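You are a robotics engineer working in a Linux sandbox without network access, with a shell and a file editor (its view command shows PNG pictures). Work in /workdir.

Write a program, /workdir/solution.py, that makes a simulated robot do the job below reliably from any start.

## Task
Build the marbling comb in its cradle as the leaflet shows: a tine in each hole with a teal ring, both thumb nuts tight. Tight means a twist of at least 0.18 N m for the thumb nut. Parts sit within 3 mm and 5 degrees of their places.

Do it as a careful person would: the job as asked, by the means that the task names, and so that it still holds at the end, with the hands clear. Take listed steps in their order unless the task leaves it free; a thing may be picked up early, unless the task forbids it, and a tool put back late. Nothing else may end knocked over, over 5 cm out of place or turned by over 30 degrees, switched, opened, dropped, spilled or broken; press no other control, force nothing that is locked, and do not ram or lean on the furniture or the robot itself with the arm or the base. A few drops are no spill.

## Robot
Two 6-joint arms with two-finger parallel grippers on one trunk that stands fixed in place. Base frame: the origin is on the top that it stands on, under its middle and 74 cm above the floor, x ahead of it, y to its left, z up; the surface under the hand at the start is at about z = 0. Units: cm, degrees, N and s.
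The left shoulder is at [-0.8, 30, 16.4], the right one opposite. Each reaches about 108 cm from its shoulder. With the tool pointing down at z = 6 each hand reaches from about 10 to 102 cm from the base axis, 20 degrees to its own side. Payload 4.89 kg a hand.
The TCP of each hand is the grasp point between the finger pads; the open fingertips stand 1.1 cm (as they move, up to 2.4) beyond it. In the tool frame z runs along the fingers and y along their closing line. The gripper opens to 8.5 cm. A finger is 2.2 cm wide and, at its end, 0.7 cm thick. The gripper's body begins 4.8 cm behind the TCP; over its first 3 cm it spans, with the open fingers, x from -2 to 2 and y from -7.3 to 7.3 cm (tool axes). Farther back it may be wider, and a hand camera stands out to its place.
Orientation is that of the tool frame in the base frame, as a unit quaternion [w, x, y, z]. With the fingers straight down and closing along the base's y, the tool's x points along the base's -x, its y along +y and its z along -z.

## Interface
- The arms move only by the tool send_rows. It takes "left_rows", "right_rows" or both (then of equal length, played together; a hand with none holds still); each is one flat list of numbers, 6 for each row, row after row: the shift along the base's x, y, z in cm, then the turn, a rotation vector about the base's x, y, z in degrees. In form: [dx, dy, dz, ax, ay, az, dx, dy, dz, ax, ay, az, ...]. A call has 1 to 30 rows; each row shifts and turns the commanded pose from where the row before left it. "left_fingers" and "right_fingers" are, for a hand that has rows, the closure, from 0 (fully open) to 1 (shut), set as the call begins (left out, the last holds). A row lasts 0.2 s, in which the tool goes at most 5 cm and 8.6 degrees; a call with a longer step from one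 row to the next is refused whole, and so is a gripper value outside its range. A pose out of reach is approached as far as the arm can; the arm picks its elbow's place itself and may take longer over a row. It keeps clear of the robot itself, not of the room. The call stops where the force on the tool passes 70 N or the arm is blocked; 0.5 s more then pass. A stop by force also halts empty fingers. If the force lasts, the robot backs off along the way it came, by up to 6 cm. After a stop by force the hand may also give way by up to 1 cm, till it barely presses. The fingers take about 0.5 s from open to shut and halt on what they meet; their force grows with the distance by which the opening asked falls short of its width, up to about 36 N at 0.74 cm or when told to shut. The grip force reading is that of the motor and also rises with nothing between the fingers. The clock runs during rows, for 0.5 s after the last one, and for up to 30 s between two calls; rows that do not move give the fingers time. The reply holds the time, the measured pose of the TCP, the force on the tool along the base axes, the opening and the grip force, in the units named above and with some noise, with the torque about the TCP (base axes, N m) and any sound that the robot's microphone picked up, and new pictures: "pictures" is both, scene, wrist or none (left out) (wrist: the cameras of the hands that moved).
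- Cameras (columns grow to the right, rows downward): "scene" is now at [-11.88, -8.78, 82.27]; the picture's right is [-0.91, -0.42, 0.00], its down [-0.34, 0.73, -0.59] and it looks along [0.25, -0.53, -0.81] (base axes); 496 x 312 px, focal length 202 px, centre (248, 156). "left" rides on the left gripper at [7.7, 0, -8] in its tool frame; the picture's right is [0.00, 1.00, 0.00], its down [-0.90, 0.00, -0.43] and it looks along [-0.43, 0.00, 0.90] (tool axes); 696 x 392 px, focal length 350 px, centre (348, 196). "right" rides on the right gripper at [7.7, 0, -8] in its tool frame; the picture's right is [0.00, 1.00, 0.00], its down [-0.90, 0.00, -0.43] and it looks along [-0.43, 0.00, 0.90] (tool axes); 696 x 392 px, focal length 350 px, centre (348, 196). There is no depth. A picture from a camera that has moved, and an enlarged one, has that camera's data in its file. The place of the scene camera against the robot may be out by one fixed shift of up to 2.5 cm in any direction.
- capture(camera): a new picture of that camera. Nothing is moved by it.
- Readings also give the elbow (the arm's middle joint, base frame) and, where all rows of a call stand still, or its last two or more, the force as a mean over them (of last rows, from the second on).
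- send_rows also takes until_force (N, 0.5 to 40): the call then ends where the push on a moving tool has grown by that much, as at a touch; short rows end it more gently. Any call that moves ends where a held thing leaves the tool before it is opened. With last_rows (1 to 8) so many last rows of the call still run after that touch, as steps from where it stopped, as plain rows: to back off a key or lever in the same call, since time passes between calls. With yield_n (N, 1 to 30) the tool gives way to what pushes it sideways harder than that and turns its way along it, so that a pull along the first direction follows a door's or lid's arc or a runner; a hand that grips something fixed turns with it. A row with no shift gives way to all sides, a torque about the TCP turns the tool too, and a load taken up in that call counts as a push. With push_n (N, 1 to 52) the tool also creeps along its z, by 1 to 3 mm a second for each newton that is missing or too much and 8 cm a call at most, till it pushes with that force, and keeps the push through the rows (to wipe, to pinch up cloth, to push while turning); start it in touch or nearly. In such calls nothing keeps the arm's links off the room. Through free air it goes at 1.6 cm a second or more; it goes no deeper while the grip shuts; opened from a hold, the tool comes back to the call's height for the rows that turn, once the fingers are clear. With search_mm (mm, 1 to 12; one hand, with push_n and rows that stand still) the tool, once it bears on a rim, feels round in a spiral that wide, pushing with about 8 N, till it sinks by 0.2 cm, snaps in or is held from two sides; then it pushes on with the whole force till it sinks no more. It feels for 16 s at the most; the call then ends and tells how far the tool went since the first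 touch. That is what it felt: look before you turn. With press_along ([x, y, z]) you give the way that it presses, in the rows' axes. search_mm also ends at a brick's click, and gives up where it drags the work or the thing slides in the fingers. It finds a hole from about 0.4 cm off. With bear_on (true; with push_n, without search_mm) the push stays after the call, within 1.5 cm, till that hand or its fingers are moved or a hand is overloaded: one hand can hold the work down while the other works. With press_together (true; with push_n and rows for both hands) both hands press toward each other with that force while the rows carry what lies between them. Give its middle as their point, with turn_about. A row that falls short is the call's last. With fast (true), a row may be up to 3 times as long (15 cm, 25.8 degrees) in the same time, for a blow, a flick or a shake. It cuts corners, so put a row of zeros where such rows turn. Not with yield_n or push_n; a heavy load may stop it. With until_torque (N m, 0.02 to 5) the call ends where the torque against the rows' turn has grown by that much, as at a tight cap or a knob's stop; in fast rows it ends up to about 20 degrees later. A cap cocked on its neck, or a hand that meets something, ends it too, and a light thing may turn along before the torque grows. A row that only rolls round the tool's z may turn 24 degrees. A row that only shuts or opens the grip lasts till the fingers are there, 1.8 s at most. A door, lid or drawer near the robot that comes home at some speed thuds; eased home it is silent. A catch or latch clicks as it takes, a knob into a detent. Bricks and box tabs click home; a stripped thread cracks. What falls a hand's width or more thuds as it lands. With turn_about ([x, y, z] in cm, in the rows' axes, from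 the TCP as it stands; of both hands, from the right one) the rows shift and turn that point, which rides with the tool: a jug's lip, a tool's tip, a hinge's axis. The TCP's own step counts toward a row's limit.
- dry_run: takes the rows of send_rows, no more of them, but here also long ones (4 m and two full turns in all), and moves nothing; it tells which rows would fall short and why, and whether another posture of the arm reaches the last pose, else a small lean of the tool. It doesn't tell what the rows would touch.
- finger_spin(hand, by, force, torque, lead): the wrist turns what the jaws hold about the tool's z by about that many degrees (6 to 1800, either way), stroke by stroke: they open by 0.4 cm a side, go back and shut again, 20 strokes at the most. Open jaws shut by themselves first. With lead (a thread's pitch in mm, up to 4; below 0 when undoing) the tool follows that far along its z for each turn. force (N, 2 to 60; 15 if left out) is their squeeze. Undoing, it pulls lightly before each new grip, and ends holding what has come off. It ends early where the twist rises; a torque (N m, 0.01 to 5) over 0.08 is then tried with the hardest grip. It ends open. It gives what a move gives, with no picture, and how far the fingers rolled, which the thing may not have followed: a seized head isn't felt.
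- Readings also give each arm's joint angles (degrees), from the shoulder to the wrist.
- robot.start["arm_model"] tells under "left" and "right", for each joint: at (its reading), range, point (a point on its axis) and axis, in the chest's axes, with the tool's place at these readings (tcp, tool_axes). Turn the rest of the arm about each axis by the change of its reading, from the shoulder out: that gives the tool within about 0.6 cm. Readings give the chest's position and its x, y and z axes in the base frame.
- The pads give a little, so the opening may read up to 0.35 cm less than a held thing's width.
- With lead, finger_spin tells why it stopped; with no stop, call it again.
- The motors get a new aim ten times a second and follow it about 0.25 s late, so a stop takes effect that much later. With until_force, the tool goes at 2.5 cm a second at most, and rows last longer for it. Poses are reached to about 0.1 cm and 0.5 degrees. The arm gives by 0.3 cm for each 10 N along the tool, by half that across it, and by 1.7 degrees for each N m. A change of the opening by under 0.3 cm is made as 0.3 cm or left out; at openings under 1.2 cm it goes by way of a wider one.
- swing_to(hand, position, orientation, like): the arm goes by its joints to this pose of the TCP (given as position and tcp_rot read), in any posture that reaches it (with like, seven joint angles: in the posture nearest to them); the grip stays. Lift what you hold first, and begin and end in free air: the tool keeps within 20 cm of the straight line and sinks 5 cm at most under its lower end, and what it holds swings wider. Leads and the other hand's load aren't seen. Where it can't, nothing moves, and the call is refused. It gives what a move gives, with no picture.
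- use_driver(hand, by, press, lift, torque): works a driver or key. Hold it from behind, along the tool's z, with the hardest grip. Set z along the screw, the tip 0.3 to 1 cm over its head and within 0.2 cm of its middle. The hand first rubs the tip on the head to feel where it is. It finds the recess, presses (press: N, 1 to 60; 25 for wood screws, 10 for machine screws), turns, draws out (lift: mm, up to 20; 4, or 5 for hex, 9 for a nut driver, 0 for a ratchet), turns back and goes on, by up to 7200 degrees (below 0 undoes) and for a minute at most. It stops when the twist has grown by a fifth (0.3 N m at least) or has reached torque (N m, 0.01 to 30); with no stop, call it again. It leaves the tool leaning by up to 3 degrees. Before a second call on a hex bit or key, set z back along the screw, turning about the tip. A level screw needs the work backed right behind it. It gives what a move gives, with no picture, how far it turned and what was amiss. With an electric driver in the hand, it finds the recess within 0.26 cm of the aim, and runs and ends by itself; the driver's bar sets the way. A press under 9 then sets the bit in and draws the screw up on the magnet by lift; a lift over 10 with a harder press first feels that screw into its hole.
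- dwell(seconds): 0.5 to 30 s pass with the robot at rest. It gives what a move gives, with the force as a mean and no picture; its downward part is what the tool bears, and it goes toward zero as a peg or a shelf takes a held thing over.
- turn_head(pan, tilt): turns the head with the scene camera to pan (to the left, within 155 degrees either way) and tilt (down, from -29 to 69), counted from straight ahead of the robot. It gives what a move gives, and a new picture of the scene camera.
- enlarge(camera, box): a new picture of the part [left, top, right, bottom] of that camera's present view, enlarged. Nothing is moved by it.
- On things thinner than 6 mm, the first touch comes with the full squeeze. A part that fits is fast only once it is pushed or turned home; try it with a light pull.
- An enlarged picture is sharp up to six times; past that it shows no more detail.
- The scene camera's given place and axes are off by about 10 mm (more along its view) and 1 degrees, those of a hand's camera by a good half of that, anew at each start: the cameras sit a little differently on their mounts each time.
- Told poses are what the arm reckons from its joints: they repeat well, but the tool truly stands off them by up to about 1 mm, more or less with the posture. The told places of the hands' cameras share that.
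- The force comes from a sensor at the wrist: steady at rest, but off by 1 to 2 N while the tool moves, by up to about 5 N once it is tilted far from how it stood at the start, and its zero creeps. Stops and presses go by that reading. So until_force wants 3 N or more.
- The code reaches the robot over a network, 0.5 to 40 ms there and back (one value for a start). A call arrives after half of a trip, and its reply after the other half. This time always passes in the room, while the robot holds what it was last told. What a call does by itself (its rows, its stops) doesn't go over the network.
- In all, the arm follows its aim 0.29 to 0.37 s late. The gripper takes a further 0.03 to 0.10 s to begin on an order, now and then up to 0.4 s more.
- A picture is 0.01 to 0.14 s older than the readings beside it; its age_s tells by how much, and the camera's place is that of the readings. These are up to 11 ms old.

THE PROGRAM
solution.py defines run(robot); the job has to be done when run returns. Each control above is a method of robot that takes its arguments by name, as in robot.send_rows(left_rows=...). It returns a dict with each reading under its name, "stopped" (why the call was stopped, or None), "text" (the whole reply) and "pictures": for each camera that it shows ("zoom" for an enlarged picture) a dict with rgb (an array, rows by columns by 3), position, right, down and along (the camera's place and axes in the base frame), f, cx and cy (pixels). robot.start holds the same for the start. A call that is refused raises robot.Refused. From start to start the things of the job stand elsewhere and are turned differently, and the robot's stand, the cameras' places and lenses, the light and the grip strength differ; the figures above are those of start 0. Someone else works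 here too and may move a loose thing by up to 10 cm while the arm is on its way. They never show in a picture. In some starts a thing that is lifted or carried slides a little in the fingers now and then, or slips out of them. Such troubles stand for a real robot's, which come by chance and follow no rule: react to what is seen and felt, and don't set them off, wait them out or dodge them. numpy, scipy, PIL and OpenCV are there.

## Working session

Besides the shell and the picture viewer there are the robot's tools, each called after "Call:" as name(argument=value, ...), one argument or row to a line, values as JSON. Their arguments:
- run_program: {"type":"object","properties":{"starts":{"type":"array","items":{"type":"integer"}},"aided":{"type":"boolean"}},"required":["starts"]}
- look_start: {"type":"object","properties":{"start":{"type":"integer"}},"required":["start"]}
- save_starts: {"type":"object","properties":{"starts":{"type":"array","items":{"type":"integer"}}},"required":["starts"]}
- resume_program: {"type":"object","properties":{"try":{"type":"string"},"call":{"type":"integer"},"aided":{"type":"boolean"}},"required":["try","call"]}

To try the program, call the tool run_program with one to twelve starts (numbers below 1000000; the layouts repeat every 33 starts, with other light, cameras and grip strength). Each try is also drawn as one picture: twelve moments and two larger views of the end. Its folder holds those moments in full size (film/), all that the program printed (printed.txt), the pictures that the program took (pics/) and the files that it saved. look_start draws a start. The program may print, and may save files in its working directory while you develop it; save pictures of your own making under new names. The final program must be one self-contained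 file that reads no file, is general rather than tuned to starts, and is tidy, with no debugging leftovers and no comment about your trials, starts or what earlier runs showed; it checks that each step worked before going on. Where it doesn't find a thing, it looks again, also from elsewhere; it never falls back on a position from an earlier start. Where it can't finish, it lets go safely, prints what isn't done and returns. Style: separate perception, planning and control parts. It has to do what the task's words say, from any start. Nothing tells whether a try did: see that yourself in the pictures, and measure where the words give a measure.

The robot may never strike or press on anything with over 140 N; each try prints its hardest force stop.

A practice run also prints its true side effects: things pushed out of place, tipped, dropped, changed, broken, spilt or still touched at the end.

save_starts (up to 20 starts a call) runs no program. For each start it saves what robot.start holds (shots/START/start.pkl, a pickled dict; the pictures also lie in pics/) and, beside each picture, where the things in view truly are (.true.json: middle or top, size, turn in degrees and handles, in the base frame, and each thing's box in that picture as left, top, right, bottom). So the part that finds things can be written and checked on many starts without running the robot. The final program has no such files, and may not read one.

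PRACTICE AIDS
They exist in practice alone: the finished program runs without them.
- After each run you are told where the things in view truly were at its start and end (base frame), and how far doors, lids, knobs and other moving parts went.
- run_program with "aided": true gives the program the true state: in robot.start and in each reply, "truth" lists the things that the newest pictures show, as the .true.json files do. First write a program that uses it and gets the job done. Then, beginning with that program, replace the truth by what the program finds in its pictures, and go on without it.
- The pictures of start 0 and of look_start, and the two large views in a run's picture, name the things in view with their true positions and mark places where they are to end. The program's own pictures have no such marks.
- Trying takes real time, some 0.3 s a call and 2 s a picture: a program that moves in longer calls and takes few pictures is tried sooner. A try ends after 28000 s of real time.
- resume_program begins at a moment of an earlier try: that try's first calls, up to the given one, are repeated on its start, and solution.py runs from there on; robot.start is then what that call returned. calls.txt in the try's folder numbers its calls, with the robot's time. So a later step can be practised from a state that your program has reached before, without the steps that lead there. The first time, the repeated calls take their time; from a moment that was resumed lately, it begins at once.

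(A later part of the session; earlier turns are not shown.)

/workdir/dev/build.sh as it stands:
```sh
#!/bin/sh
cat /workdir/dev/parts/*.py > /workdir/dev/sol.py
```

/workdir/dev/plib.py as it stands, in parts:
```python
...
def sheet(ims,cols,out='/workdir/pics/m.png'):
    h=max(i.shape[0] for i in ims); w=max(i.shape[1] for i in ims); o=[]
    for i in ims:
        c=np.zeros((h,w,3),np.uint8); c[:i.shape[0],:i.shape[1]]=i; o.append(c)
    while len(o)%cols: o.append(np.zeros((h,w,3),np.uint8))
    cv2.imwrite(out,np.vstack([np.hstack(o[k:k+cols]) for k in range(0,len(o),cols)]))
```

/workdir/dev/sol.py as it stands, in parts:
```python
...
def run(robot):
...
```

```bash
cd /workdir/dev && sed -n 331,600p parts/70_job.py; cat hook.py x_slip.py
```

```text
        body, side, kind = self.body, rig.side, rig.kind
        if not body.holds(side, rig.hold):
            raise Dropped(f"the {kind.name} slipped from the {side} hand")
        if not rig.hold.usual:
            return seat_pose
        views, tool = [body.look(side)], body.pose(side)
        if not kind.period:
            points = [kind.corners(tool @ rig.held)] + ([carry(seat_pose, circle(1.2, seat.depth))] if seat else [])
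            views.append(body.magnify(side, views[0], np.concatenate(points)))
        found = fit_held(views[-1], kind, tool, rig.held)
        print("   held", round(found.shown, 2), round(found.in_view, 2), (step_between(rig.held, inverse(tool) @ found.pose)).round(2))
        if found.shown > 0.5:
            rig.held = inverse(tool) @ found.pose
        return self.scout.as_seen(views, seat, seat_pose, Thing(kind, tool @ rig.held).boxes()) if seat else seat_pose

    def hover(self, rig, seat):
        """Brings the held part over its seat; gives its turn and fall there, and the seat's pose as seen."""
        arm = ARMS[rig.side]
        for turned, fall in self.planner.puts(rig, seat)[:8]:
            down = shift(z=fall) @ seat.pose @ turned
            over = shift(z=seat.depth + HOVER) @ down
            beside = [shift(z=4) @ over @ shift(y=y) for y in (6, -6) if rig.kind.period and seat.base]
            beside.sort(key=lambda pose: -self.planner.room(rig, arm.joints(pose @ inverse(rig.held)))[0])
            for first in beside + [over]:
                tools = np.array([first, over, down]) @ inverse(rig.held)
                joints = arm.joints(tools[0])
                if (self.planner.room(rig, joints) >= CLOSE).all() and self.mover.go(rig, joints, tools[1:]):
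                    return turned, fall, self.sight(rig, seat, seat.pose)
        raise Failure(f"the {rig.kind.name} cannot be brought over its place")

    def put(self, part, rig, seat):
        """Lowers the held part into the seat; if it meets an edge, it is offered again a little to the side."""
        body, side, kind = self.body, rig.side, rig.kind
        self.sight(rig)
        turned, fall, target = self.hover(rig, seat)
        entry = seat.depth - fall
        for along, across in PROBES if seat.depth else PROBES[:1]:
            closing = unit(body.pose(side)[:3, 1] * [1, 1, 0])
            probe = shift(*(along * np.cross(closing, UP) + across * closing + fall * UP))
            for _ in range(3):
                tool = probe @ target @ turned @ inverse(rig.held)
                body.settle(side, shift(z=entry + 1.5) @ tool)
                target = self.sight(rig, None if kind.period else seat, target)
                tool, before = probe @ target @ turned @ inverse(rig.held), tool
                if norm(origin(tool @ rig.held) - origin(before @ rig.held)) < 0.15:
                    break
            body.settle(side, shift(z=entry + 1.5) @ tool)
            press = 0.0 if fall else 0.15
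            short = body.lower(side, shift(z=-press) @ tool, entry + press, kind.touch) - press
            print("   lowered", along, across, round(short, 2), body.wrench(side)[0])
            if short < (max(0.3, entry / 2, entry - 1.2) if seat.depth else 1.2):
                break
            body.glide(side, shift(z=1.5) @ body.pose(side), 0.3)
        else:
            raise Failure(f"the {kind.name} does not go into its place")
        self.world.place(part, seat.base, seat.local @ turned if kind.period else seat.local)


class Tightener:
    """Screws the nuts down in strokes, turning the hand about the stud."""

    def __init__(self, body, world, planner, mover):
        self.body, self.world, self.planner, self.mover = body, world, planner, mover

    def approach(self, nut, stroke):
        self.mover.prepare(stroke.side, NUT.holds[0].opening)
        angles = stroke.arc * np.array([4, 3, 2, 1, 0, 2, 4, 5, 6, 7, 8]) / 8
        tools = shift(*origin(nut.pose)) @ turn(z=-angles) @ stroke.grip
        return self.mover.go(self.mover.empty(stroke.side), ARMS[stroke.side].joints(tools[0] @ shift(z=-STAND_OFF)), tools)

    @contextmanager
    def at(self, seat):
        """Brings a hand to the nut on that stud, and takes it away again afterwards."""
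        body, nut = self.body, self.world.occupant(seat)
        stroke = next((stroke for stroke in self.planner.strokes(seat)[:12] if self.approach(nut, stroke)), None)
        if stroke is None:
            raise Failure("no hand can turn the nut")
        side = stroke.side
        print(f"{body.state['time']:.0f} screw", side, stroke.arc, round(stroke.cost, 1))
        view = body.magnify(side, body.look(side), carry(nut.pose, circle(2.0, 0.7)))
        found = fit([view], NUT, nut.pose, 0.3, NEARLY_KNOWN, self.world.boxes(but=[nut]))
        print("   nut", round(found.shown, 2), step_between(nut.pose, found.pose).round(2))
        crank = Crank(body, stroke, nut, origin(found.pose if found.shown > 0.6 else nut.pose)[:2])
        try:
            if body.glide(side, crank.tool(crank.angle), 0.3, until_force=8):
                raise Failure("the fingers met something on their way to the nut")
            yield crank
        finally:
            crank.let_go()
            middle = shift(z=max(body.pose(side)[2, 3] - crank.tool(0)[2, 3], 0)) @ crank.tool(stroke.arc / 2)
            body.glide(side, middle)
            body.glide(side, middle @ shift(z=-STAND_OFF), 0.3)

    @staticmethod
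    def spin(crank):
        """Spins the nut down to just over the bar, in whole strokes."""
        while (left := FACE * np.round((crank.nut.local[2, 3] - RUN_DOWN) / PITCH * 360 / FACE)) > 0:
            crank.take_hold()
            crank.turn_to(min(crank.arc, left))

    @staticmethod
    def wind(crank, arc):
        """Turns the nut on till it takes the wanted twist, or till the pads ride over its corners twice running."""
        twists, slips = [0.0, 0.0], 0
        for _ in range(int(6 * 360 / arc)):
            crank.take_hold()
            first, openings = len(twists), [crank.body.opening(crank.side)]
            for twist in crank.steps(arc, STEP):
                twists.append(twist)
                openings.append(crank.body.opening(crank.side))
                if np.mean(twists[-3:]) >= WANTED_TWIST:
                    print("   wound", np.round(twists[first:], 2), openings)
                    return
            print("   steps", np.round(twists[first:], 2), openings)
            slips = slips + 1 if np.ptp(openings) > 0.09 and max(twists[first:]) >= LEAST_TWIST else 0
            if slips == 2:
                return
        raise Failure("the nut does not get tight")

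    @staticmethod
    def holds(crank, arc):
        """Whether the nut resists being undone; one that is only jammed on a tipped bar does not."""
        crank.take_hold(arc)
        twists = [0.0]
        for twist in crank.steps(0, 0.6 * STEP):
            twists.append(twist)
            if -np.mean(twists[-2:]) >= HOLDING_TWIST:
                print("   holds", np.round(twists, 2))
                return True
        print("   holds not", np.round(twists, 2))
        return False

    def run_down(self, seat):
        with self.at(seat) as crank:
            self.spin(crank)

    def tighten(self, seat):
        """Tells whether the nut, turned as far as it goes, also holds."""
        with self.at(seat) as crank:
            self.spin(crank)
            arc = min(crank.arc, FACE)
            crank.tare(arc)
            self.wind(crank, arc)
            holds = self.holds(crank, arc)
            self.wind(crank, arc)
            crank.nut.local = shift(z=NUT_DOWN - crank.nut.local[2, 3]) @ crank.nut.local
            return holds

    def slacken(self, seat):
        with self.at(seat) as crank:
            for _ in range(2):
                crank.take_hold(min(crank.arc, FACE))
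                crank.turn_to(0)


class Job:
    def __init__(self, robot):
        self.body, self.world = Body(robot), World()
        self.planner = Planner(self.body, self.world)
        self.mover = Mover(self.body, self.planner)
        self.scout = Scout(self.body, self.world, self.mover)
        self.carrier = Carrier(self.body, self.world, self.planner, self.mover, self.scout)
        self.tightener = Tightener(self.body, self.world, self.planner, self.mover)
        self.holes = None

    @property
    def spine(self):
        return self.world.all(SPINE)[0]

    def fetch_far_parts(self):
        """The comb will stand in the way of an arm's shoulder; parts out of reach by then are fetched first."""
        cradle = self.world.all(CRADLE)[0]
        spine = Thing(SPINE, spine_seat(cradle).local, cradle)
        bar = Thing(BAR, bar_seat(spine).local, spine)
        nuts = [Thing(NUT, seat.local, spine) for seat in nut_seats(spine)]
        for part in self.world.all(BAR):
            self.fetch(part, [bar_seat(spine)], [spine])
        for part in self.world.all(NUT):
            self.fetch(part, nut_seats(spine), [spine, bar], nuts)
        for part in self.world.all(TINE):
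            self.fetch(part, tine_seats(spine, [HOLES[0], HOLES[-1]]), [spine])

    def fetch(self, part, seats, built, its_like=()):
        """Sees to it that the part can be taken to the seats, once those parts and its like are built in."""
        for _ in range(6):
            with self.world.supposing_built([*built, *its_like]), self.world.supposing(without=self.world.all(TINE)):
                if self.planner.can_take(part):
                    return
            moves = self.planner.stop_overs(part, seats, built) or self.planner.rescues(part, seats, built)
            if not moves:
                return
            self.carrier.carry(part, moves)

    def seat_spine(self):
        self.carrier.bring(self.spine, spine_seat(self.world.all(CRADLE)[0]))

    def set_tines(self):
        self.holes = self.holes or self.scout.read_rings(self.spine)
        seats = tine_seats(self.spine, self.holes)
        if len(seats) > len(self.world.all(TINE)):
            raise Failure("there are more rings than tines")
        while empty := [seat for seat in seats if not self.world.occupant(seat)]:
            self.carrier.bring(*self.planner.pairs([t for t in self.world.all(TINE) if t.base is not self.spine], empty)[0])
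        if astray := self.scout.inspect([self.world.occupant(seat) for seat in seats]):
            self.world.lose(astray[0], astray[0].middle())
            raise Failure("a tine was not in its hole")

    def lay_bar(self):
        self.carrier.bring(self.world.all(BAR)[0], bar_seat(self.spine))

    def studs(self):
        """The nuts' seats, first the one at which a hand has the least room."""
        return sorted(nut_seats(self.spine), key=lambda seat: -min([s.cost for s in self.planner.strokes(seat)], default=0))

    def start_nuts(self):
        """The easy nut goes down to just over the bar, so that the other one cannot tip it."""
        studs = self.studs()
        while empty := [seat for seat in studs if not self.world.occupant(seat)]:
            self.carrier.bring(*self.planner.pairs([n for n in self.world.all(NUT) if n.base is not self.spine], empty)[0])
        self.tightener.run_down(studs[1])

    def tighten_nuts(self):
        """A nut that does not hold is jammed by the other one, through the bar; that one is eased for a while."""
        studs = self.studs()
        loose, easings = list(studs), 0
        while loose:
            if self.tightener.tighten(loose[0]) or easings == 2:
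                del loose[0]
            else:
                loose[1:], easings = [seat for seat in studs if seat is not loose[0]], easings + 1
                self.tightener.slacken(loose[1])
        if astray := self.scout.inspect(self.world.all(BAR) + self.world.all(NUT)):
            raise Failure(f"a {astray[0].kind.name} does not show in its place")

    def steps(self):
        return {"find the parts": self.scout.survey, "fetch the far parts": self.fetch_far_parts,
                "seat the spine": self.seat_spine, "set the tines": self.set_tines, "lay the handle bar": self.lay_bar,
                "start the nuts": self.start_nuts, "tighten the nuts": self.tighten_nuts}

    def succeeds(self, step):
        for _ in range(3):
            try:
                self.scout.search()
                step()
                return True
            except Failure as failure:
                print(f"A step failed, as {failure}.")
        return False

    def clear_hands(self):
        for side in SIDES * 2:
            try:
                self.mover.park(side)
            except Failure as failure:
                print(f"The {side} arm is not at rest, as {failure}.")


def run(robot):
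    job = Job(robot)
    left = job.steps()
    for name, step in job.steps().items():
        if not job.succeeds(step):
            break
        del left[name]
    job.clear_hands()
    print(f"Not done: {', '.join(left)}." if left else "The comb is built and both nuts are tight.")



_run = run
def run(robot):
    import sys, traceback, pickle, time, builtins, os, json
    sys.path.insert(0, '/workdir/dev')
    from rec import Rec
    import devhook
    np.set_printoptions(suppress=True, linewidth=200, precision=2)
    robot = Rec(robot)
    def dev_print(*a):
        line = ' '.join(map(str, a))
        robot.out.write('## ' + line + '\n')
        if not line.startswith('   ') and not line[:1].isdigit():
            builtins.print(f"[{robot.n}] {line}")
    G = _run.__globals__
    G['print'] = dev_print
    try:
        devhook.install(G, robot, OPTIONS)
        _run(robot)
    except devhook.Stop as stop:
        dev_print('STOP', stop)
    except Exception:
        dev_print(traceback.format_exc()[-900:])
    dev_print('END', robot.state['time'], 'cpu', round(time.process_time()))
    robot.save()
# practice only: lets parts go on their way, inside the normal job
C,B=G['Carrier'],G['Body']; hover=C.hover; count={'n':0}
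rng=np.random.default_rng(int(abs(robot.start['left_position'][1]*100+robot.start['right_position'][0]*1000))+opt.get('seed',0))
def my_hover(self,rig,seat):
    body=self.body; chance=opt['p'].get(rig.kind.name.split()[-1],0)
    if count['n']>=opt.get('most',5) or not rig.hold.usual or rng.random()>chance: return hover(self,rig,seat)
    count['n']+=1; travel=body.travel
    def cut(side,route,opening=None):
        poses=body.route_poses(side,route); k=max(1,int(len(poses)*min(1,rng.uniform(0,1.25))))
        body.follow(side,poses[:k]); body.follow(side,np.concatenate([poses[k:k+3],poses[:k+3][-1:]]),rig.hold.opening+1)
        raise G['Dropped'](f'TEST DROP {rig.kind.name} at {body.pose(side)[:3,3].round()}')
    body.travel=cut
    try: return hover(self,rig,seat)
    finally: body.travel=travel
C.hover=my_hover
```

```bash
cd /workdir/dev && cat > final.py <<'E'
import re,subprocess,ast
subprocess.run(['sh','/workdir/dev/build.sh'])
out=[]
for line in open('/workdir/dev/sol.py').read().split('\n'):
    s=line.strip()
    if s.startswith('print("   ') or re.match(r'print\(f"\{(self\.)?body\.state\[.time.\]',s): continue
    out.append(line)
text='\n'.join(out).rstrip('\n')+'\n'
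text=re.sub(r'\n+(def |class |@dataclass|@cache|# ====.*\n# \w.*\n# ====)',lambda m:'\n\n\n'+m.group(1),text)
text=re.sub(r'(@dataclass(\(eq=False\))?|@cache)\n\n\n',r'\1\n',text)
ast.parse(text)
open('/workdir/solution.py','w').write(text)
print(len(text.split('\n')),'lines; longest',max(map(len,text.split('\n'))))
print([l.strip() for l in text.split('\n') if 'print(' in l])
E
python3 final.py; python3 -m pyflakes ../solution.py 2>&1 | head; cat devhook.py rec.py replay.py
```

```text
2385 lines; longest 135
['print(f"Trying again, as {failure}.")', 'print(f"Trying elsewhere, as {failure}.")', 'print(f"A step failed, as {failure}.")', 'print(f"The {side} arm is not at rest, as {failure}.")', 'print(f"Not done: {\', \'.join(left)}." if left else "The comb is built and both nuts are tight.")']
python3.13: No module named pyflakes
"""Development only: snapshots of the job's state, cut-short runs, resuming."""
import pickle, numpy as np
class Stop(BaseException): pass
def dump(G, job, extra=()):
    w = job.world; things = list(w.things) + [p for p in extra if p not in w.things]
    for t in list(things):
        if t.base is not None and t.base not in things: things.append(t.base)
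    return dict(things=[(t.kind.name, t.local, things.index(t.base) if t.base else None, t in w.things) for t in things],
                extra=[things.index(p) for p in extra], bare=w.bare, mounts={k: v.copy() for k, v in job.body.mounts.items()},
                rest=job.planner.rest, holes=job.holes, state={k: v for k, v in job.body.state.items() if k not in ('pictures',)})
def restore(G, job, snap):
    K = {k.name: k for k in list(G['WANTED']) + [G['TINE']]}
    things = [G['Thing'](K[n], l) for n, l, b, _ in snap['things']]
    for t, (_, _, b, _) in zip(things, snap['things']): t.base = None if b is None else things[b]
    job.world.things = [t for t, s in zip(things, snap['things']) if s[3]]
    job.world.bare, job.planner.rest, job.holes = snap['bare'], snap['rest'], snap['holes']
    for k, v in snap['mounts'].items(): job.body.mounts[k][:] = v
    return [things[k] for k in snap['extra']]
def install(G, robot, opt):
    Job, Carrier, Scout = G['Job'], G['Carrier'], G['Scout']; box = {}; snaps = {}
    def snap(tag, extra=()):
        snaps[(robot.n, tag)] = dump(G, box['job'], extra); pickle.dump(snaps, open('snaps.pkl', 'wb'))
    init = Job.__init__
    def job_init(self, r): init(self, r); box['job'] = self
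    Job.__init__ = job_init
    def wrap(cls, name, before):
        f = getattr(cls, name)
        def g(self, *a, **k): before(self, *a, **k); return f(self, *a, **k)
        setattr(cls, name, g)
    wrap(Carrier, 'carry', lambda self, part, *a, **k: snap('carry', [part]))
    wrap(G['Tightener'], 'at', lambda self, *a: snap('screw'))
    wrap(Job, 'clear_hands', lambda self: snap('end'))
    def at_find(self, part, seats, near):
        snap('find', [part])
        if opt.get('stop_at_drop') and part not in self.world.things:
            poses = []; pts = np.array(near) * [1, 1, 0] + G['dots']([-10, 0, 10], [-10, 0, 10], 1)
            for _ in range(4):
                v = self.mover.look_at(pts, 32, unlike=poses); poses.append(self.body.pose(v.side))
            raise Stop('dropped ' + part.kind.name + ' near ' + str(np.round(near, 1)))
    wrap(Scout, 'find', at_find)
    if opt.get('no_screw'):
        def stop(self, *a): raise Stop('nuts placed')
        G['Tightener'].run_down = stop
    if opt.get('extra'): exec(open(opt['extra']).read(), dict(G=G, robot=robot, opt=opt, box=box, snap=snap, Stop=Stop, restore=restore, np=np, pickle=pickle))
import pickle, numpy as np
class Rec:
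    """wraps the robot, keeps the readings of each picture"""
    def __init__(s,robot): s._r=robot; s.start=robot.start; s.Refused=robot.Refused; s.log=[]; s.n=0; s.out=open('trace.txt','w',buffering=1); s.state={k:v for k,v in robot.start.items() if k not in('pictures','arm_model')}; s.first=dict(s.state)
    def __getattr__(s,name):
        f=getattr(s._r,name)
        def g(**k):
            s.n+=1; r=f(**k); s.state.update({a:b for a,b in r.items() if a!='pictures'}); st=s.state
            if name in('capture','enlarge'): s.log.append((name,k['camera'],dict(s.state)))
            line=f"{s.n} {st['time']:.1f} {name}"
            for side in('left','right'):
                if side+'_rows' in k and name=='send_rows':
                    R=np.reshape(k[side+'_rows'],(-1,6))
                    line+=f" {side[0]} n{len(R)} d{R.sum(0).round(2).tolist()} {({a:round(b,2) for a,b in k.items() if 'rows' not in a}) or ''} p{st[side+'_position']} F{st[side+'_ft_force']} T{st[side+'_ft_torque']} o{st[side+'_opening']} g{st[side+'_grip_force']} {('TOUCH' if 'as much as was asked' in (r['stopped'] or '') else (r['stopped'] or ''))}"
            snd=[l for l in r['text'].split('\n') if 'sound' in l.lower() or 'heard' in l.lower()]
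            s.out.write(line.replace(', ',' ')+(' '+' '.join(snd)[:80] if snd else '')+'\n')
            return r
        return g
    def save(s): pickle.dump((s.first,s.log),open('states.pkl','wb'))
from plib import *
import pickle, glob
NAMES={'comb spine':SPINE,'comb handle bar':BAR,'thumb nut':NUT,'tine holder':HOLDER,'comb cradle':CRADLE,'comb leaflet':LEAFLET,'comb tine':TINE}
class Fake:
    def __init__(s,st): s.start=st
def load(run,lo=0,hi=10**6):
    first,log=pickle.load(open(run+'/states.pkl','rb'))
    files=[f[:-4] for f in sorted(glob.glob(run+'/pics/*.png'),key=lambda f:int(f.split('/')[-1].split('_')[0])) if '/000_' not in f]
    calls=[int(l.split()[0]) for l in open(run+'/trace.txt') if l.split()[2:3] in (['capture'],['enlarge']) and l[0]!='#'] if os.path.exists(run+'/trace.txt') else list(range(999))
    body=Body(Fake(first)); views=[]; truth={}
    for (c,cam,st),f,n in zip(log,files,calls):
        if not lo<=n<=hi or (c=='enlarge' and not views): continue
        for t in st.get('truth',[]): truth[(t['name'],round(t['centre'][0]/1.5),round(t['centre'][1]/1.5))]=t
        if cam=='scene': continue
        body.state=st; p=vis0.load(f); v=body.view(cam,p,views[-1].whole if c=='enlarge' else None); v.rgb=p['rgb']; v.name=f.split('/')[-1]; v.side=cam; v.state=st; v.n=n; v.tool=body.pose(cam)
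        v.whole=views[-1].whole if c=='enlarge' else v; views.append(v)
    return body,views,list(truth.values())
RUNS=sorted(glob.glob('/workdir/runs/01[56]_start*'),key=lambda r:int(r.split('start')[1]))

def mounts_of(run,body):
    for l in open(run+'/trace.txt'):
        if l.startswith('##    mount'):
            body.mounts[l.split()[2]][:]=np.array(l[l.index('[')+1:l.index(']')].split(),float)

import devhook
def job_at(run,key=None):
    """A Job restored from a snapshot (the last one if no key)."""
    snaps=pickle.load(open(run+'/snaps.pkl','rb')); key=key or max(snaps); 
    if not isinstance(key,tuple): key=[k for k in snaps if k[0]==key][0]
    s=snaps[key]; job=Job(Fake(s['state'])); extra=devhook.restore(vars(sol),job,s); return job,extra,list(snaps)
```

Call:
run_program(
  starts=[200,205,210,215],
)

```text
start 200: the program ran to its end; ended at 1769 s after 1102 calls; force stops 0; side effects: none; picture: runs/039_start200/film.png
truly, at the start (base frame, cm): comb spine middle [27.7, -20.9, 2.4], turned -19.0 degrees; comb tine middle [30.4, -71.4, 3.3], turned -76.0 degrees; comb tine middle [31.5, -75.3, 3.3], turned -76.0 degrees; comb tine middle [32.7, -79.1, 3.3], turned -76.0 degrees; comb handle bar middle [17.2, -59.6, 1.8], turned -24.0 degrees; thumb nut middle [49.1, -12.3, 0.7], turned 134.0 degrees; thumb nut middle [35.8, -54.7, 0.7], turned -70.0 degrees; tine holder middle [31.5, -75.3, 1.4], turned -74.0 degrees; tine holder middle [27.0, -4.2, 1.4], turned -128.0 degrees
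truly, at the end (base frame, cm): comb spine middle [20.5, -41.0, 7.2], turned -90.0 degrees; comb handle bar middle [20.5, -41.0, 9.0], turned -90.0 degrees; thumb nut middle [20.5, -30.6, 9.1], turned -109.0 degrees; thumb nut middle [20.4, -51.4, 9.0], turned 132.0 degrees; frame leaflet middle [51.9, 45.0, 13.3], turned -90.0 degrees; short frame bar middle [23.0, 19.1, 0.9], turned -3.0 degrees
The comb is built and both nuts are tight.

start 205: the program ran to its end; ended at 1370 s after 876 calls; force stops 0; side effects: none; picture: runs/039_start205/film.png
truly, at the start (base frame, cm): comb spine middle [33.2, -44.5, 2.4], turned 111.0 degrees; comb tine middle [33.0, -4.8, 3.3], turned -80.0 degrees; comb tine middle [33.5, -8.7, 3.3], turned -80.0 degrees; comb tine middle [34.0, -12.7, 3.3], turned -80.0 degrees; comb tine middle [30.7, -63.1, 3.3], turned -105.0 degrees; comb tine middle [29.8, -67.0, 3.3], turned -105.0 degrees; comb tine middle [28.9, -70.9, 3.3], turned -105.0 degrees; comb handle bar middle [12.7, -70.7, 1.8], turned 128.0 degrees; thumb nut middle [37.6, -23.2, 0.7], turned 93.0 degrees; thumb nut middle [41.2, -68.5, 0.7], turned -62.0 degrees; tine holder middle [33.5, -8.7, 1.4], turned -82.0 degrees; comb leaflet middle [54.1, -27.6, 13.3], turned -89.0 degrees; tine holder middle [29.8, -67.0, 1.4], turned -103.0 degrees; walnut bow tie middle [34.0, 14.5, 0.7], turned 8.0 degrees; walnut bow tie middle [28.5, 14.5, 0.7], turned 3.0 degrees; walnut bow tie middle [23.0, 14.5, 0.7], turned -6.0 degrees
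truly, at the end (base frame, cm): comb spine middle [20.5, -36.0, 7.2], turned 90.0 degrees; comb tine middle [19.6, -40.5, 4.3], turned 88.0 degrees; comb tine middle [19.6, -34.5, 4.3], turned -106.0 degrees; comb tine middle [21.4, -31.4, 4.3], turned -112.0 degrees; comb tine middle [19.6, -28.4, 4.3], turned -77.0 degrees; comb handle bar middle [20.5, -35.9, 9.0], turned -90.0 degrees; thumb nut middle [20.5, -46.4, 9.1], turned 16.0 degrees; thumb nut middle [20.5, -25.6, 9.1], turned -103.0 degrees; frame leaflet middle [51.9, 50.0, 13.3], turned -90.0 degrees; walnut bow tie middle [28.5, 14.5, 0.7], turned 3.0 degrees; short frame bar middle [23.0, 32.1, 0.9], turned 3.0 degrees; short frame bar middle [23.0, 24.1, 0.9], turned -3.0 degrees; walnut bow tie middle [23.0, 14.5, 0.7], turned -6.0 degrees
The comb is built and both nuts are tight.

start 210: the program ran to its end; ended at 1787 s after 1193 calls; force stops 0; side effects: none; picture: runs/039_start210/film.png
truly, at the start (base frame, cm): comb spine middle [28.8, -20.8, 2.4], turned 101.0 degrees; comb tine middle [14.6, -69.2, 3.3], turned -78.0 degrees; comb tine middle [15.5, -73.2, 3.3], turned -78.0 degrees; comb tine middle [16.5, -77.0, 3.3], turned -78.0 degrees; comb handle bar middle [36.5, -51.7, 1.8], turned -94.0 degrees; thumb nut middle [37.8, -12.3, 0.7], turned -57.0 degrees; thumb nut middle [25.2, -72.0, 0.7], turned 162.0 degrees; tine holder middle [15.6, -73.2, 1.4], turned -76.0 degrees; tine holder middle [15.8, -2.7, 1.4], turned -110.0 degrees; short frame bar middle [23.0, 19.1, 0.9], turned -3.0 degrees
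truly, at the end (base frame, cm): comb spine middle [20.5, -41.0, 7.2], turned 90.0 degrees; comb tine middle [19.6, -45.4, 4.3], turned -72.0 degrees; comb handle bar middle [20.6, -40.9, 9.0], turned -90.0 degrees; thumb nut middle [20.5, -30.6, 9.1], turned 29.0 degrees; thumb nut middle [20.4, -51.4, 9.0], turned -34.0 degrees; frame leaflet middle [51.9, 45.0, 13.3], turned -90.0 degrees; short frame bar middle [23.0, 27.1, 0.9], turned 3.0 degrees; short frame bar middle [23.0, 19.1, 0.9], turned -3.0 degrees
Trying again, as the part slipped from the right hand.
The comb is built and both nuts are tight.

start 215: the program ran to its end; ended at 510 s after 369 calls; force stops 0; side effects: none; picture: runs/039_start215/film.png
truly, at the start (base frame, cm): comb spine middle [33.3, -32.7, 2.4], turned -114.0 degrees; comb tine middle [31.6, -68.2, 3.3], turned -97.0 degrees; comb tine middle [31.1, -72.2, 3.3], turned -97.0 degrees; comb tine middle [30.8, -76.2, 3.3], turned -97.0 degrees; comb handle bar middle [4.5, -68.2, 1.8], turned -65.0 degrees; thumb nut middle [46.9, -13.8, 0.7], turned -130.0 degrees; thumb nut middle [27.1, -82.4, 0.7], turned -120.0 degrees; comb leaflet middle [53.4, -40.6, 13.3], turned -88.0 degrees; walnut bow tie middle [34.0, 9.5, 0.7], turned 8.0 degrees; walnut bow tie middle [28.5, 9.5, 0.7], turned 3.0 degrees; tine holder middle [13.5, -4.5, 1.4], turned -129.0 degrees; tine holder middle [31.2, -72.2, 1.4], turned -95.0 degrees
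truly, at the end (base frame, cm): comb spine middle [20.5, -41.0, 7.2], turned -90.0 degrees; comb tine middle [21.4, -42.5, 4.3], turned 64.0 degrees; comb tine middle [19.6, -33.5, 4.3], turned -136.0 degrees; comb tine middle [21.4, -36.5, 4.3], turned -100.0 degrees; comb tine middle [21.4, -48.5, 4.3], turned -136.0 degrees; comb tine middle [19.6, -39.5, 4.3], turned -30.0 degrees; comb handle bar middle [26.4, -15.9, 1.8], turned -165.0 degrees; thumb nut middle [38.1, -39.9, 0.7], turned 79.0 degrees; frame leaflet middle [51.9, 45.0, 13.3], turned -90.0 degrees; short frame bar middle [23.0, 27.1, 0.9], turned 3.0 degrees; short frame bar middle [23.0, 19.1, 0.9], turned -3.0 degrees
Trying again, as the tine is not where it was.
A step failed, as no hand can carry the tine.
A step failed, as no hand can carry the tine.
A step failed, as no hand can carry the tine.
Not done: set the tines, lay the handle bar, start the nuts, tighten the nuts.
```

View /workdir/runs/039_start215/film.png

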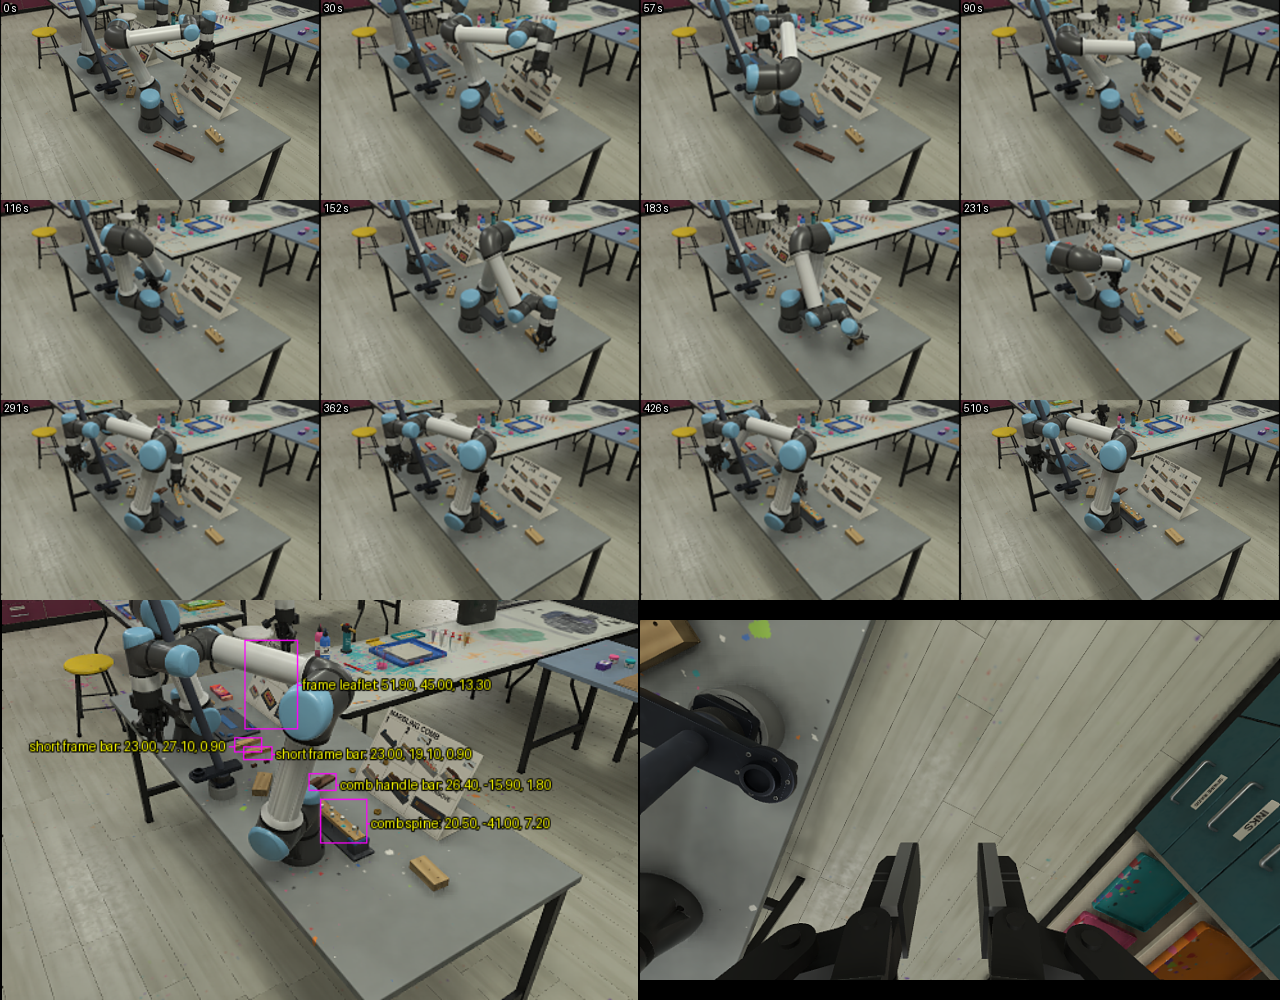

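```bash
cd /workdir/runs/039_start215; ls . film; ls pics | tail -30; tail -75 calls.txt | cut -c1-200
```

```text
.:
calls.txt
film
film.png
pics
printed.txt
solution.py

film:
00_0s.png
01_30s.png
02_57s.png
03_90s.png
04_116s.png
05_152s.png
06_183s.png
07_231s.png
08_291s.png
09_362s.png
10_426s.png
11_510s.png
356_zoom.json
356_zoom.png
359_left.json
359_left.png
360_zoom.json
360_zoom.png
364_left.json
364_left.png
365_zoom.json
365_zoom.png
373_left.json
373_left.png
380_right.json
380_right.png
382_right.json
382_right.png
390_right.json
390_right.png
391_zoom.json
391_zoom.png
394_right.json
394_right.png
395_zoom.json
395_zoom.png
397_right.json
397_right.png
398_zoom.json
398_zoom.png
405_right.json
405_right.png
295 401.3 s send_rows
296 401.3 s capture
297 401.4 s enlarge
298 402.5 s send_rows
299 403.3 s send_rows
300 404.2 s send_rows
301 410.8 s send_rows
302 411.8 s send_rows
303 414.2 s send_rows
304 414.3 s capture
305 415.8 s dry_run
306 416.0 s dry_run
307 422.6 s send_rows
308 423.8 s send_rows
309 423.9 s capture
310 425.7 s send_rows
311 425.7 s capture
312 428.6 s send_rows
313 429.4 s send_rows
314 430.2 s send_rows
315 431.1 s send_rows
316 432.1 s send_rows
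317 434.5 s send_rows
318 434.5 s capture
319 434.6 s enlarge
320 434.8 s dry_run
321 441.2 s send_rows
322 441.2 s capture
323 441.3 s enlarge
324 442.7 s send_rows
325 443.5 s send_rows
326 444.3 s send_rows
327 444.3 s capture
328 444.4 s enlarge
329 445.5 s send_rows
330 446.3 s send_rows
331 447.2 s send_rows
332 453.0 s send_rows
333 454.0 s send_rows
334 456.4 s send_rows
335 456.4 s capture
336 457.1 s dry_run
337 461.7 s send_rows
338 461.9 s dry_run
339 462.3 s dry_run
340 468.9 s send_rows
341 470.9 s send_rows
342 471.0 s capture
343 472.7 s send_rows
344 472.8 s capture
345 475.6 s send_rows
346 476.4 s send_rows
347 477.2 s send_rows
348 478.1 s send_rows
349 479.1 s send_rows
350 481.3 s send_rows
351 481.3 s capture
352 481.4 s enlarge
353 481.7 s dry_run
354 484.7 s send_rows
355 484.7 s capture
356 484.8 s enlarge
357 486.0 s send_rows
358 486.1 s capture
359 486.1 s enlarge
360 487.2 s send_rows
361 488.0 s send_rows
362 488.8 s send_rows
363 494.6 s send_rows
364 495.7 s send_rows
365 498.1 s send_rows
366 498.1 s capture
367 500.6 s dry_run
368 507.2 s send_rows
369 510.0 s send_rows
```

```bash
cd /workdir/runs/039_start215; ls pics/*.png | sed 's/pics.//;s/.png//' | sort -n | tr '\n' ' '; cat /workdir/dev/plib.py; cat /workdir/dev/show.py
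```

```text
000_left 000_right 000_scene 001_left 002_right 006_left 010_right 014_left 018_right 021_right 027_right 031_right 039_left 043_left 053_right 056_right 061_right 066_right 071_right 075_right 080_right 088_right 094_right 096_right 104_right 105_zoom 109_right 110_zoom 114_right 115_zoom 123_right 128_right 130_right 138_right 139_zoom 143_right 144_zoom 148_right 149_zoom 153_right 154_zoom 162_right 166_right 172_right 175_right 176_zoom 180_right 181_zoom 185_right 187_right 195_right 196_zoom 201_right 202_zoom 206_right 207_zoom 214_right 222_left 224_left 232_left 235_left 239_left 247_left 250_left 255_left 257_left 265_left 266_zoom 269_left 270_zoom 274_left 275_zoom 280_left 284_left 286_left 293_left 294_zoom 298_left 299_zoom 303_left 304_zoom 311_left 316_left 318_left 322_left 323_zoom 326_left 327_zoom 331_left 332_zoom 340_left 345_left 348_left 355_left 356_zoom 359_left 360_zoom 364_left 365_zoom 373_left 380_right 382_right 390_right 391_zoom 394_right 395_zoom 397_right 398_zoom 405_right import sys, importlib, os, subprocess
sys.path.insert(0,'/workdir/dev')
import numpy as np, cv2
np.set_printoptions(suppress=True,linewidth=170,precision=3)
import vis0
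from sol import *
import sol
NOLINKS=Capsules.of([((6,-42,0),(6,-42,17),6.5)])
def mkview(path,mount=None,opening=8.5,whole=None,links=NOLINKS):
    p=vis0.load(path); mount=np.zeros(6) if mount is None else mount
    v=View('left' if 'left' in path else 'right',p,mount,[],links,whole); tool=v.told@inverse(CAMERA); v.fingers=[b.moved(tool) for b in finger_boxes(opening)]
    v.rgb=p['rgb']; v.name=path.split('/')[-1]; v.tool=tool; return v
def draw(view,traces=(),scale=2,img=None):
    if img is None: img=cv2.resize(view.rgb[...,::-1],None,fx=scale,fy=scale,interpolation=cv2.INTER_CUBIC).copy()
    for t,pose in traces:
        P=view.project(carry(pose,t.points))
        for p,q,f in zip(P,t.pixels,t.found):
            cv2.circle(img,tuple(np.round(((p+.5)*scale-.5)*16).astype(int).tolist()),12,(0,255,0) if f else (0,0,255),-1,cv2.LINE_AA,4)
            if f: cv2.line(img,tuple(np.round(((p+.5)*scale-.5)*16).astype(int).tolist()),tuple(np.round(((q+.5)*scale-.5)*16).astype(int).tolist()),(255,0,255),1,cv2.LINE_AA,4)
    return img
def desc(pose): return f"({pose[0,3]:.2f},{pose[1,3]:.2f},{pose[2,3]:.2f}) yaw {yaw_of(pose):.2f} tilt {tilt_of(pose):.1f}"
def sheet(ims,cols,out='/workdir/pics/m.png'):
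    h=max(i.shape[0] for i in ims); w=max(i.shape[1] for i in ims); o=[]
    for i in ims:
        c=np.zeros((h,w,3),np.uint8); c[:i.shape[0],:i.shape[1]]=i; o.append(c)
    while len(o)%cols: o.append(np.zeros((h,w,3),np.uint8))
    cv2.imwrite(out,np.vstack([np.hstack(o[k:k+cols]) for k in range(0,len(o),cols)]))
from replay import *
run='/workdir/runs/'+sys.argv[1]; cols=int(sys.argv[2]); sc=float(sys.argv[3]); ims=[]
for a in sys.argv[4:]:
    lo,hi=(map(int,a.split('-')) if '-' in a else (int(a),int(a)))
    for v in load(run,lo-1,hi)[1]:
        if v.n>=lo:
            im=cv2.resize(v.rgb[...,::-1],(int(696*sc),int(392*sc)),interpolation=cv2.INTER_AREA).copy(); cv2.putText(im,f'{v.n} {v.name}',(3,14),0,.5,(0,0,255)); ims.append(im)
sheet(ims,cols)
```

```bash
cd /workdir/dev; cat > pics.py <<'E'
import sys,glob
from plib import *
run='/workdir/runs/'+sys.argv[1]; cols=int(sys.argv[2]); sc=float(sys.argv[3]); ims=[]
files=sorted(glob.glob(run+'/pics/*.png'),key=lambda f:int(f.split('/')[-1].split('_')[0]))
for a in sys.argv[4:]:
    lo,hi=(map(int,a.split('-')) if '-' in a else (int(a),int(a)))
    for f in files:
        n=int(f.split('/')[-1].split('_')[0])
        if lo<=n<=hi:
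            im=cv2.resize(cv2.imread(f),(int(696*sc),int(392*sc)),interpolation=cv2.INTER_AREA); cv2.putText(im,f.split('/')[-1],(3,14),0,.5,(0,0,255)); ims.append(im)
sheet(ims,cols)
E
python3 pics.py 039_start215 4 0.62 214-257 311-405; cat ../runs/039_start215/printed.txt; head -5 ../runs/039_start215/calls.txt
```

```text
Trying again, as the tine is not where it was.
A step failed, as no hand can carry the tine.
A step failed, as no hand can carry the tine.
A step failed, as no hand can carry the tine.
Not done: set the tines, lay the handle bar, start the nuts, tighten the nuts.
1 0.0 s capture
2 0.1 s capture
3 3.5 s dry_run
4 9.3 s send_rows
5 9.3 s capture
```

View /workdir/pics/m.png

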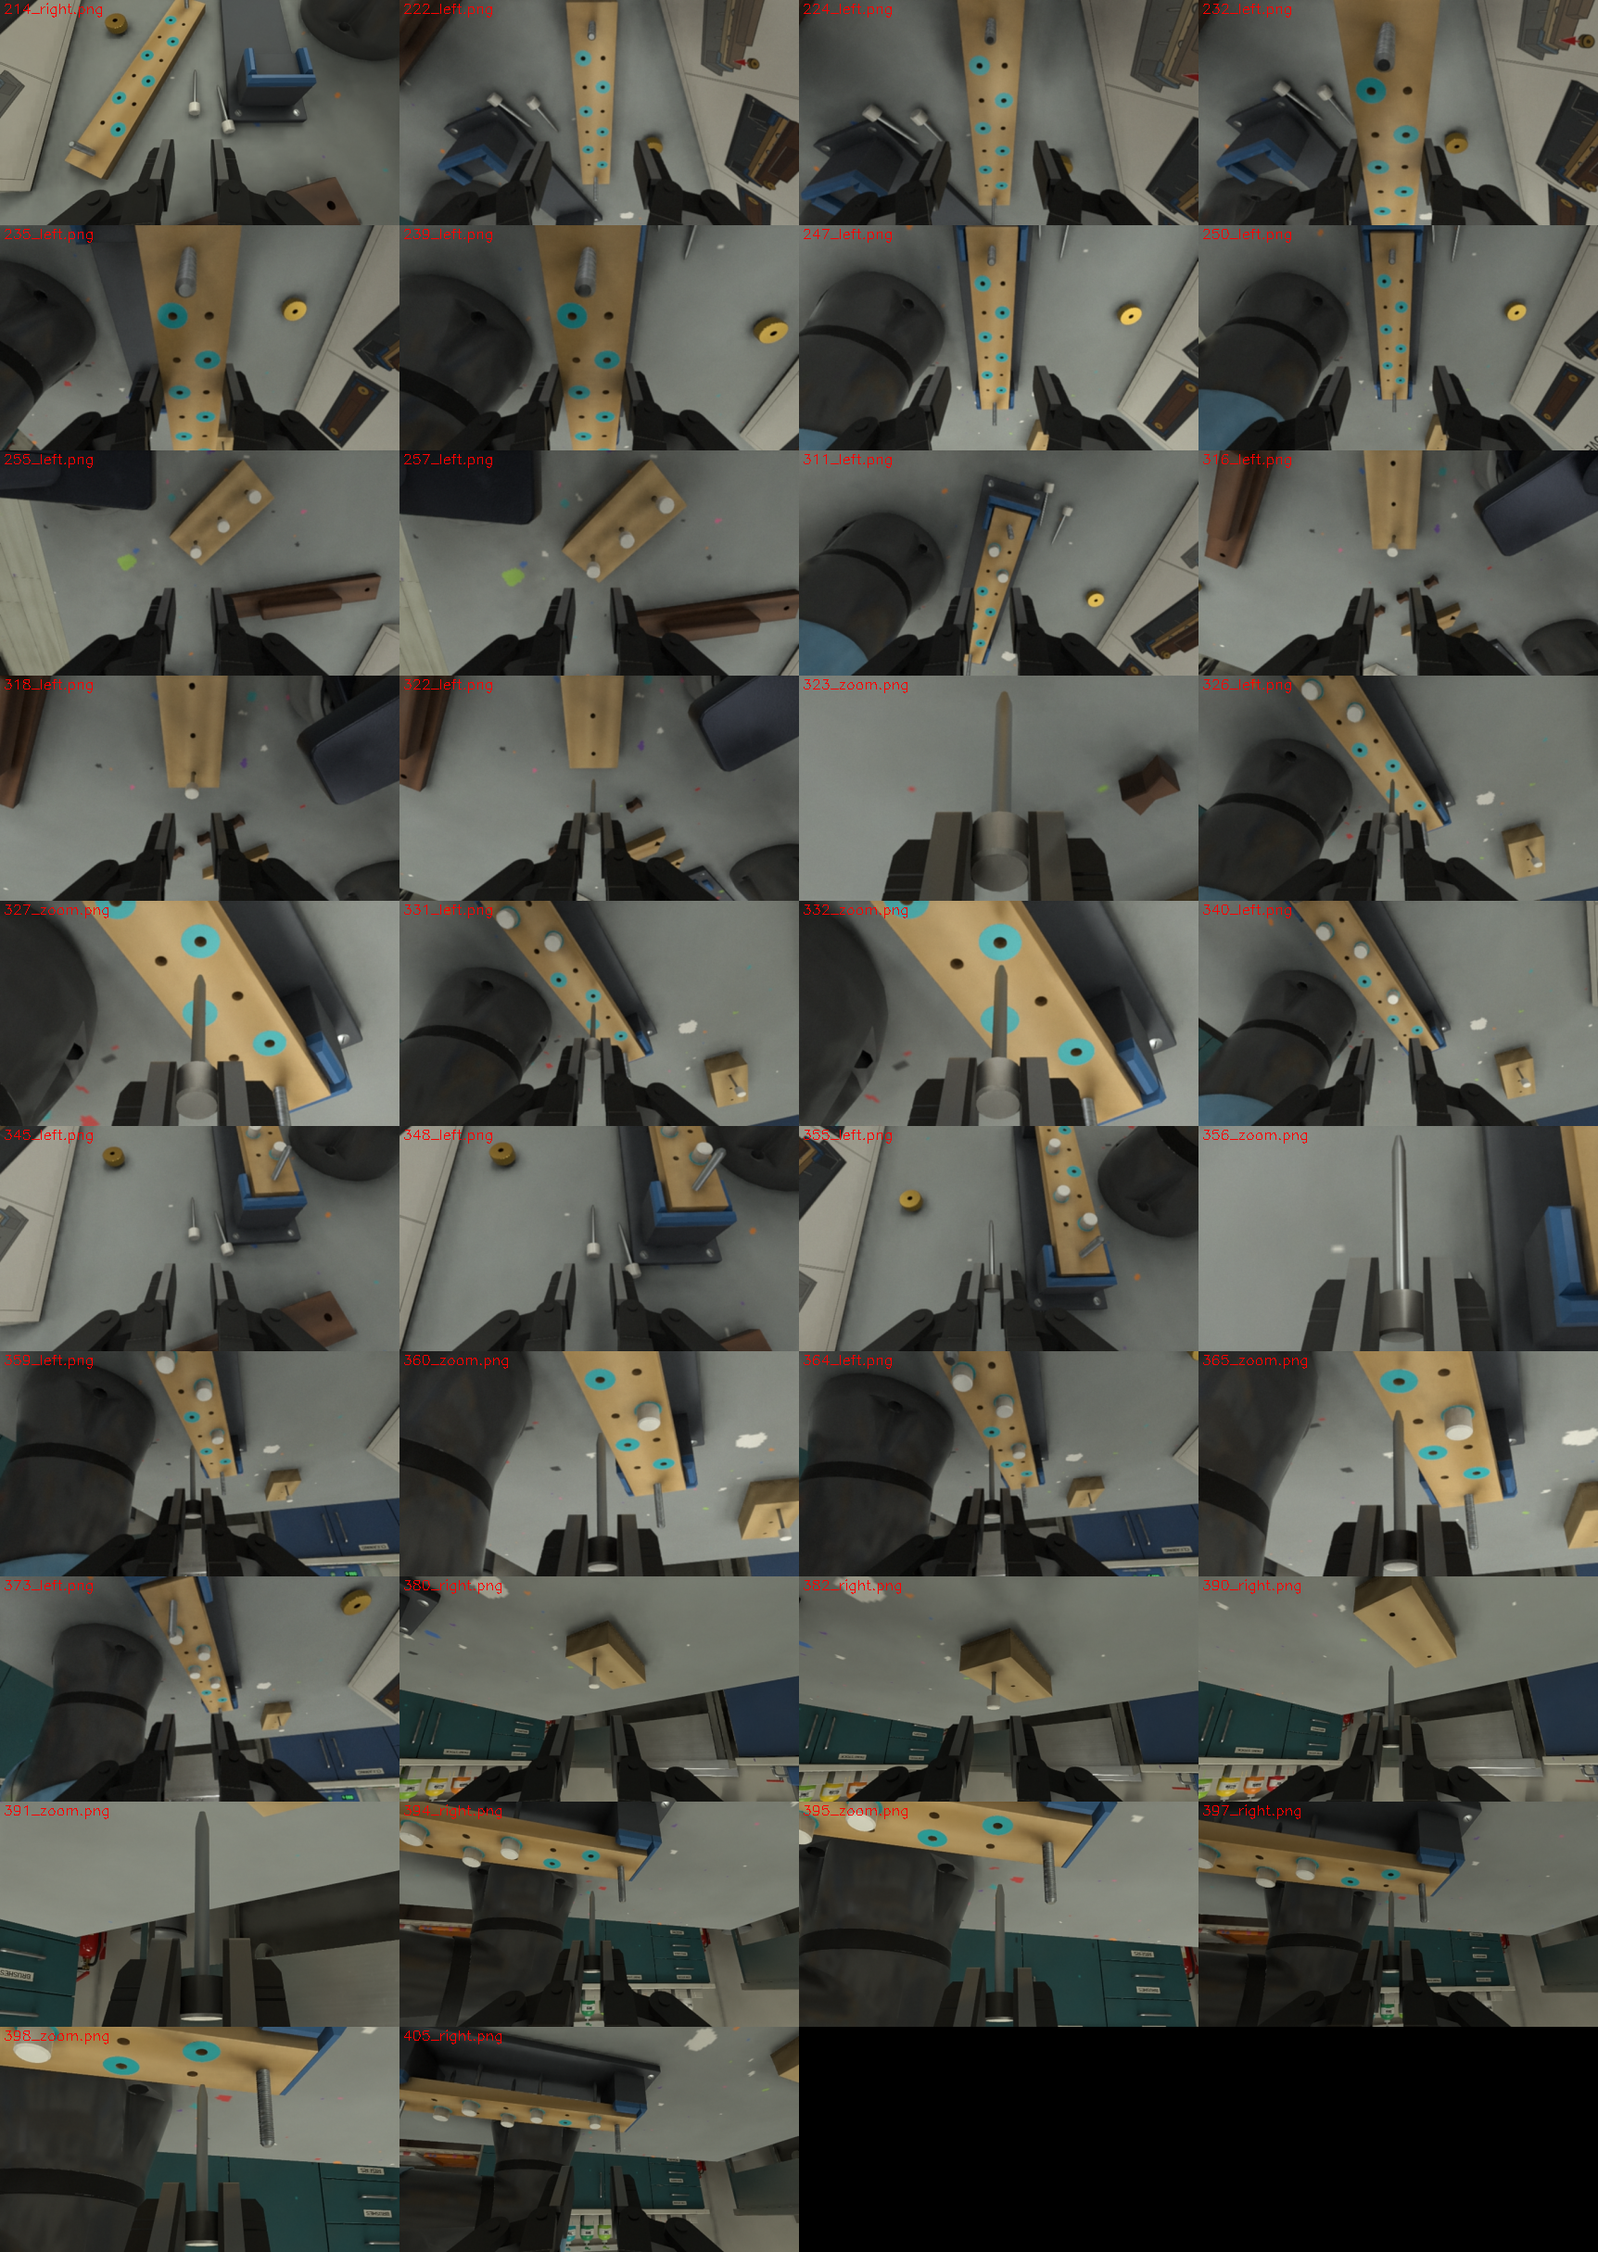

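```bash
cd /workdir/dev; python3 pics.py 039_start215 4 0.62 123-214
```

```text
(no output)
```

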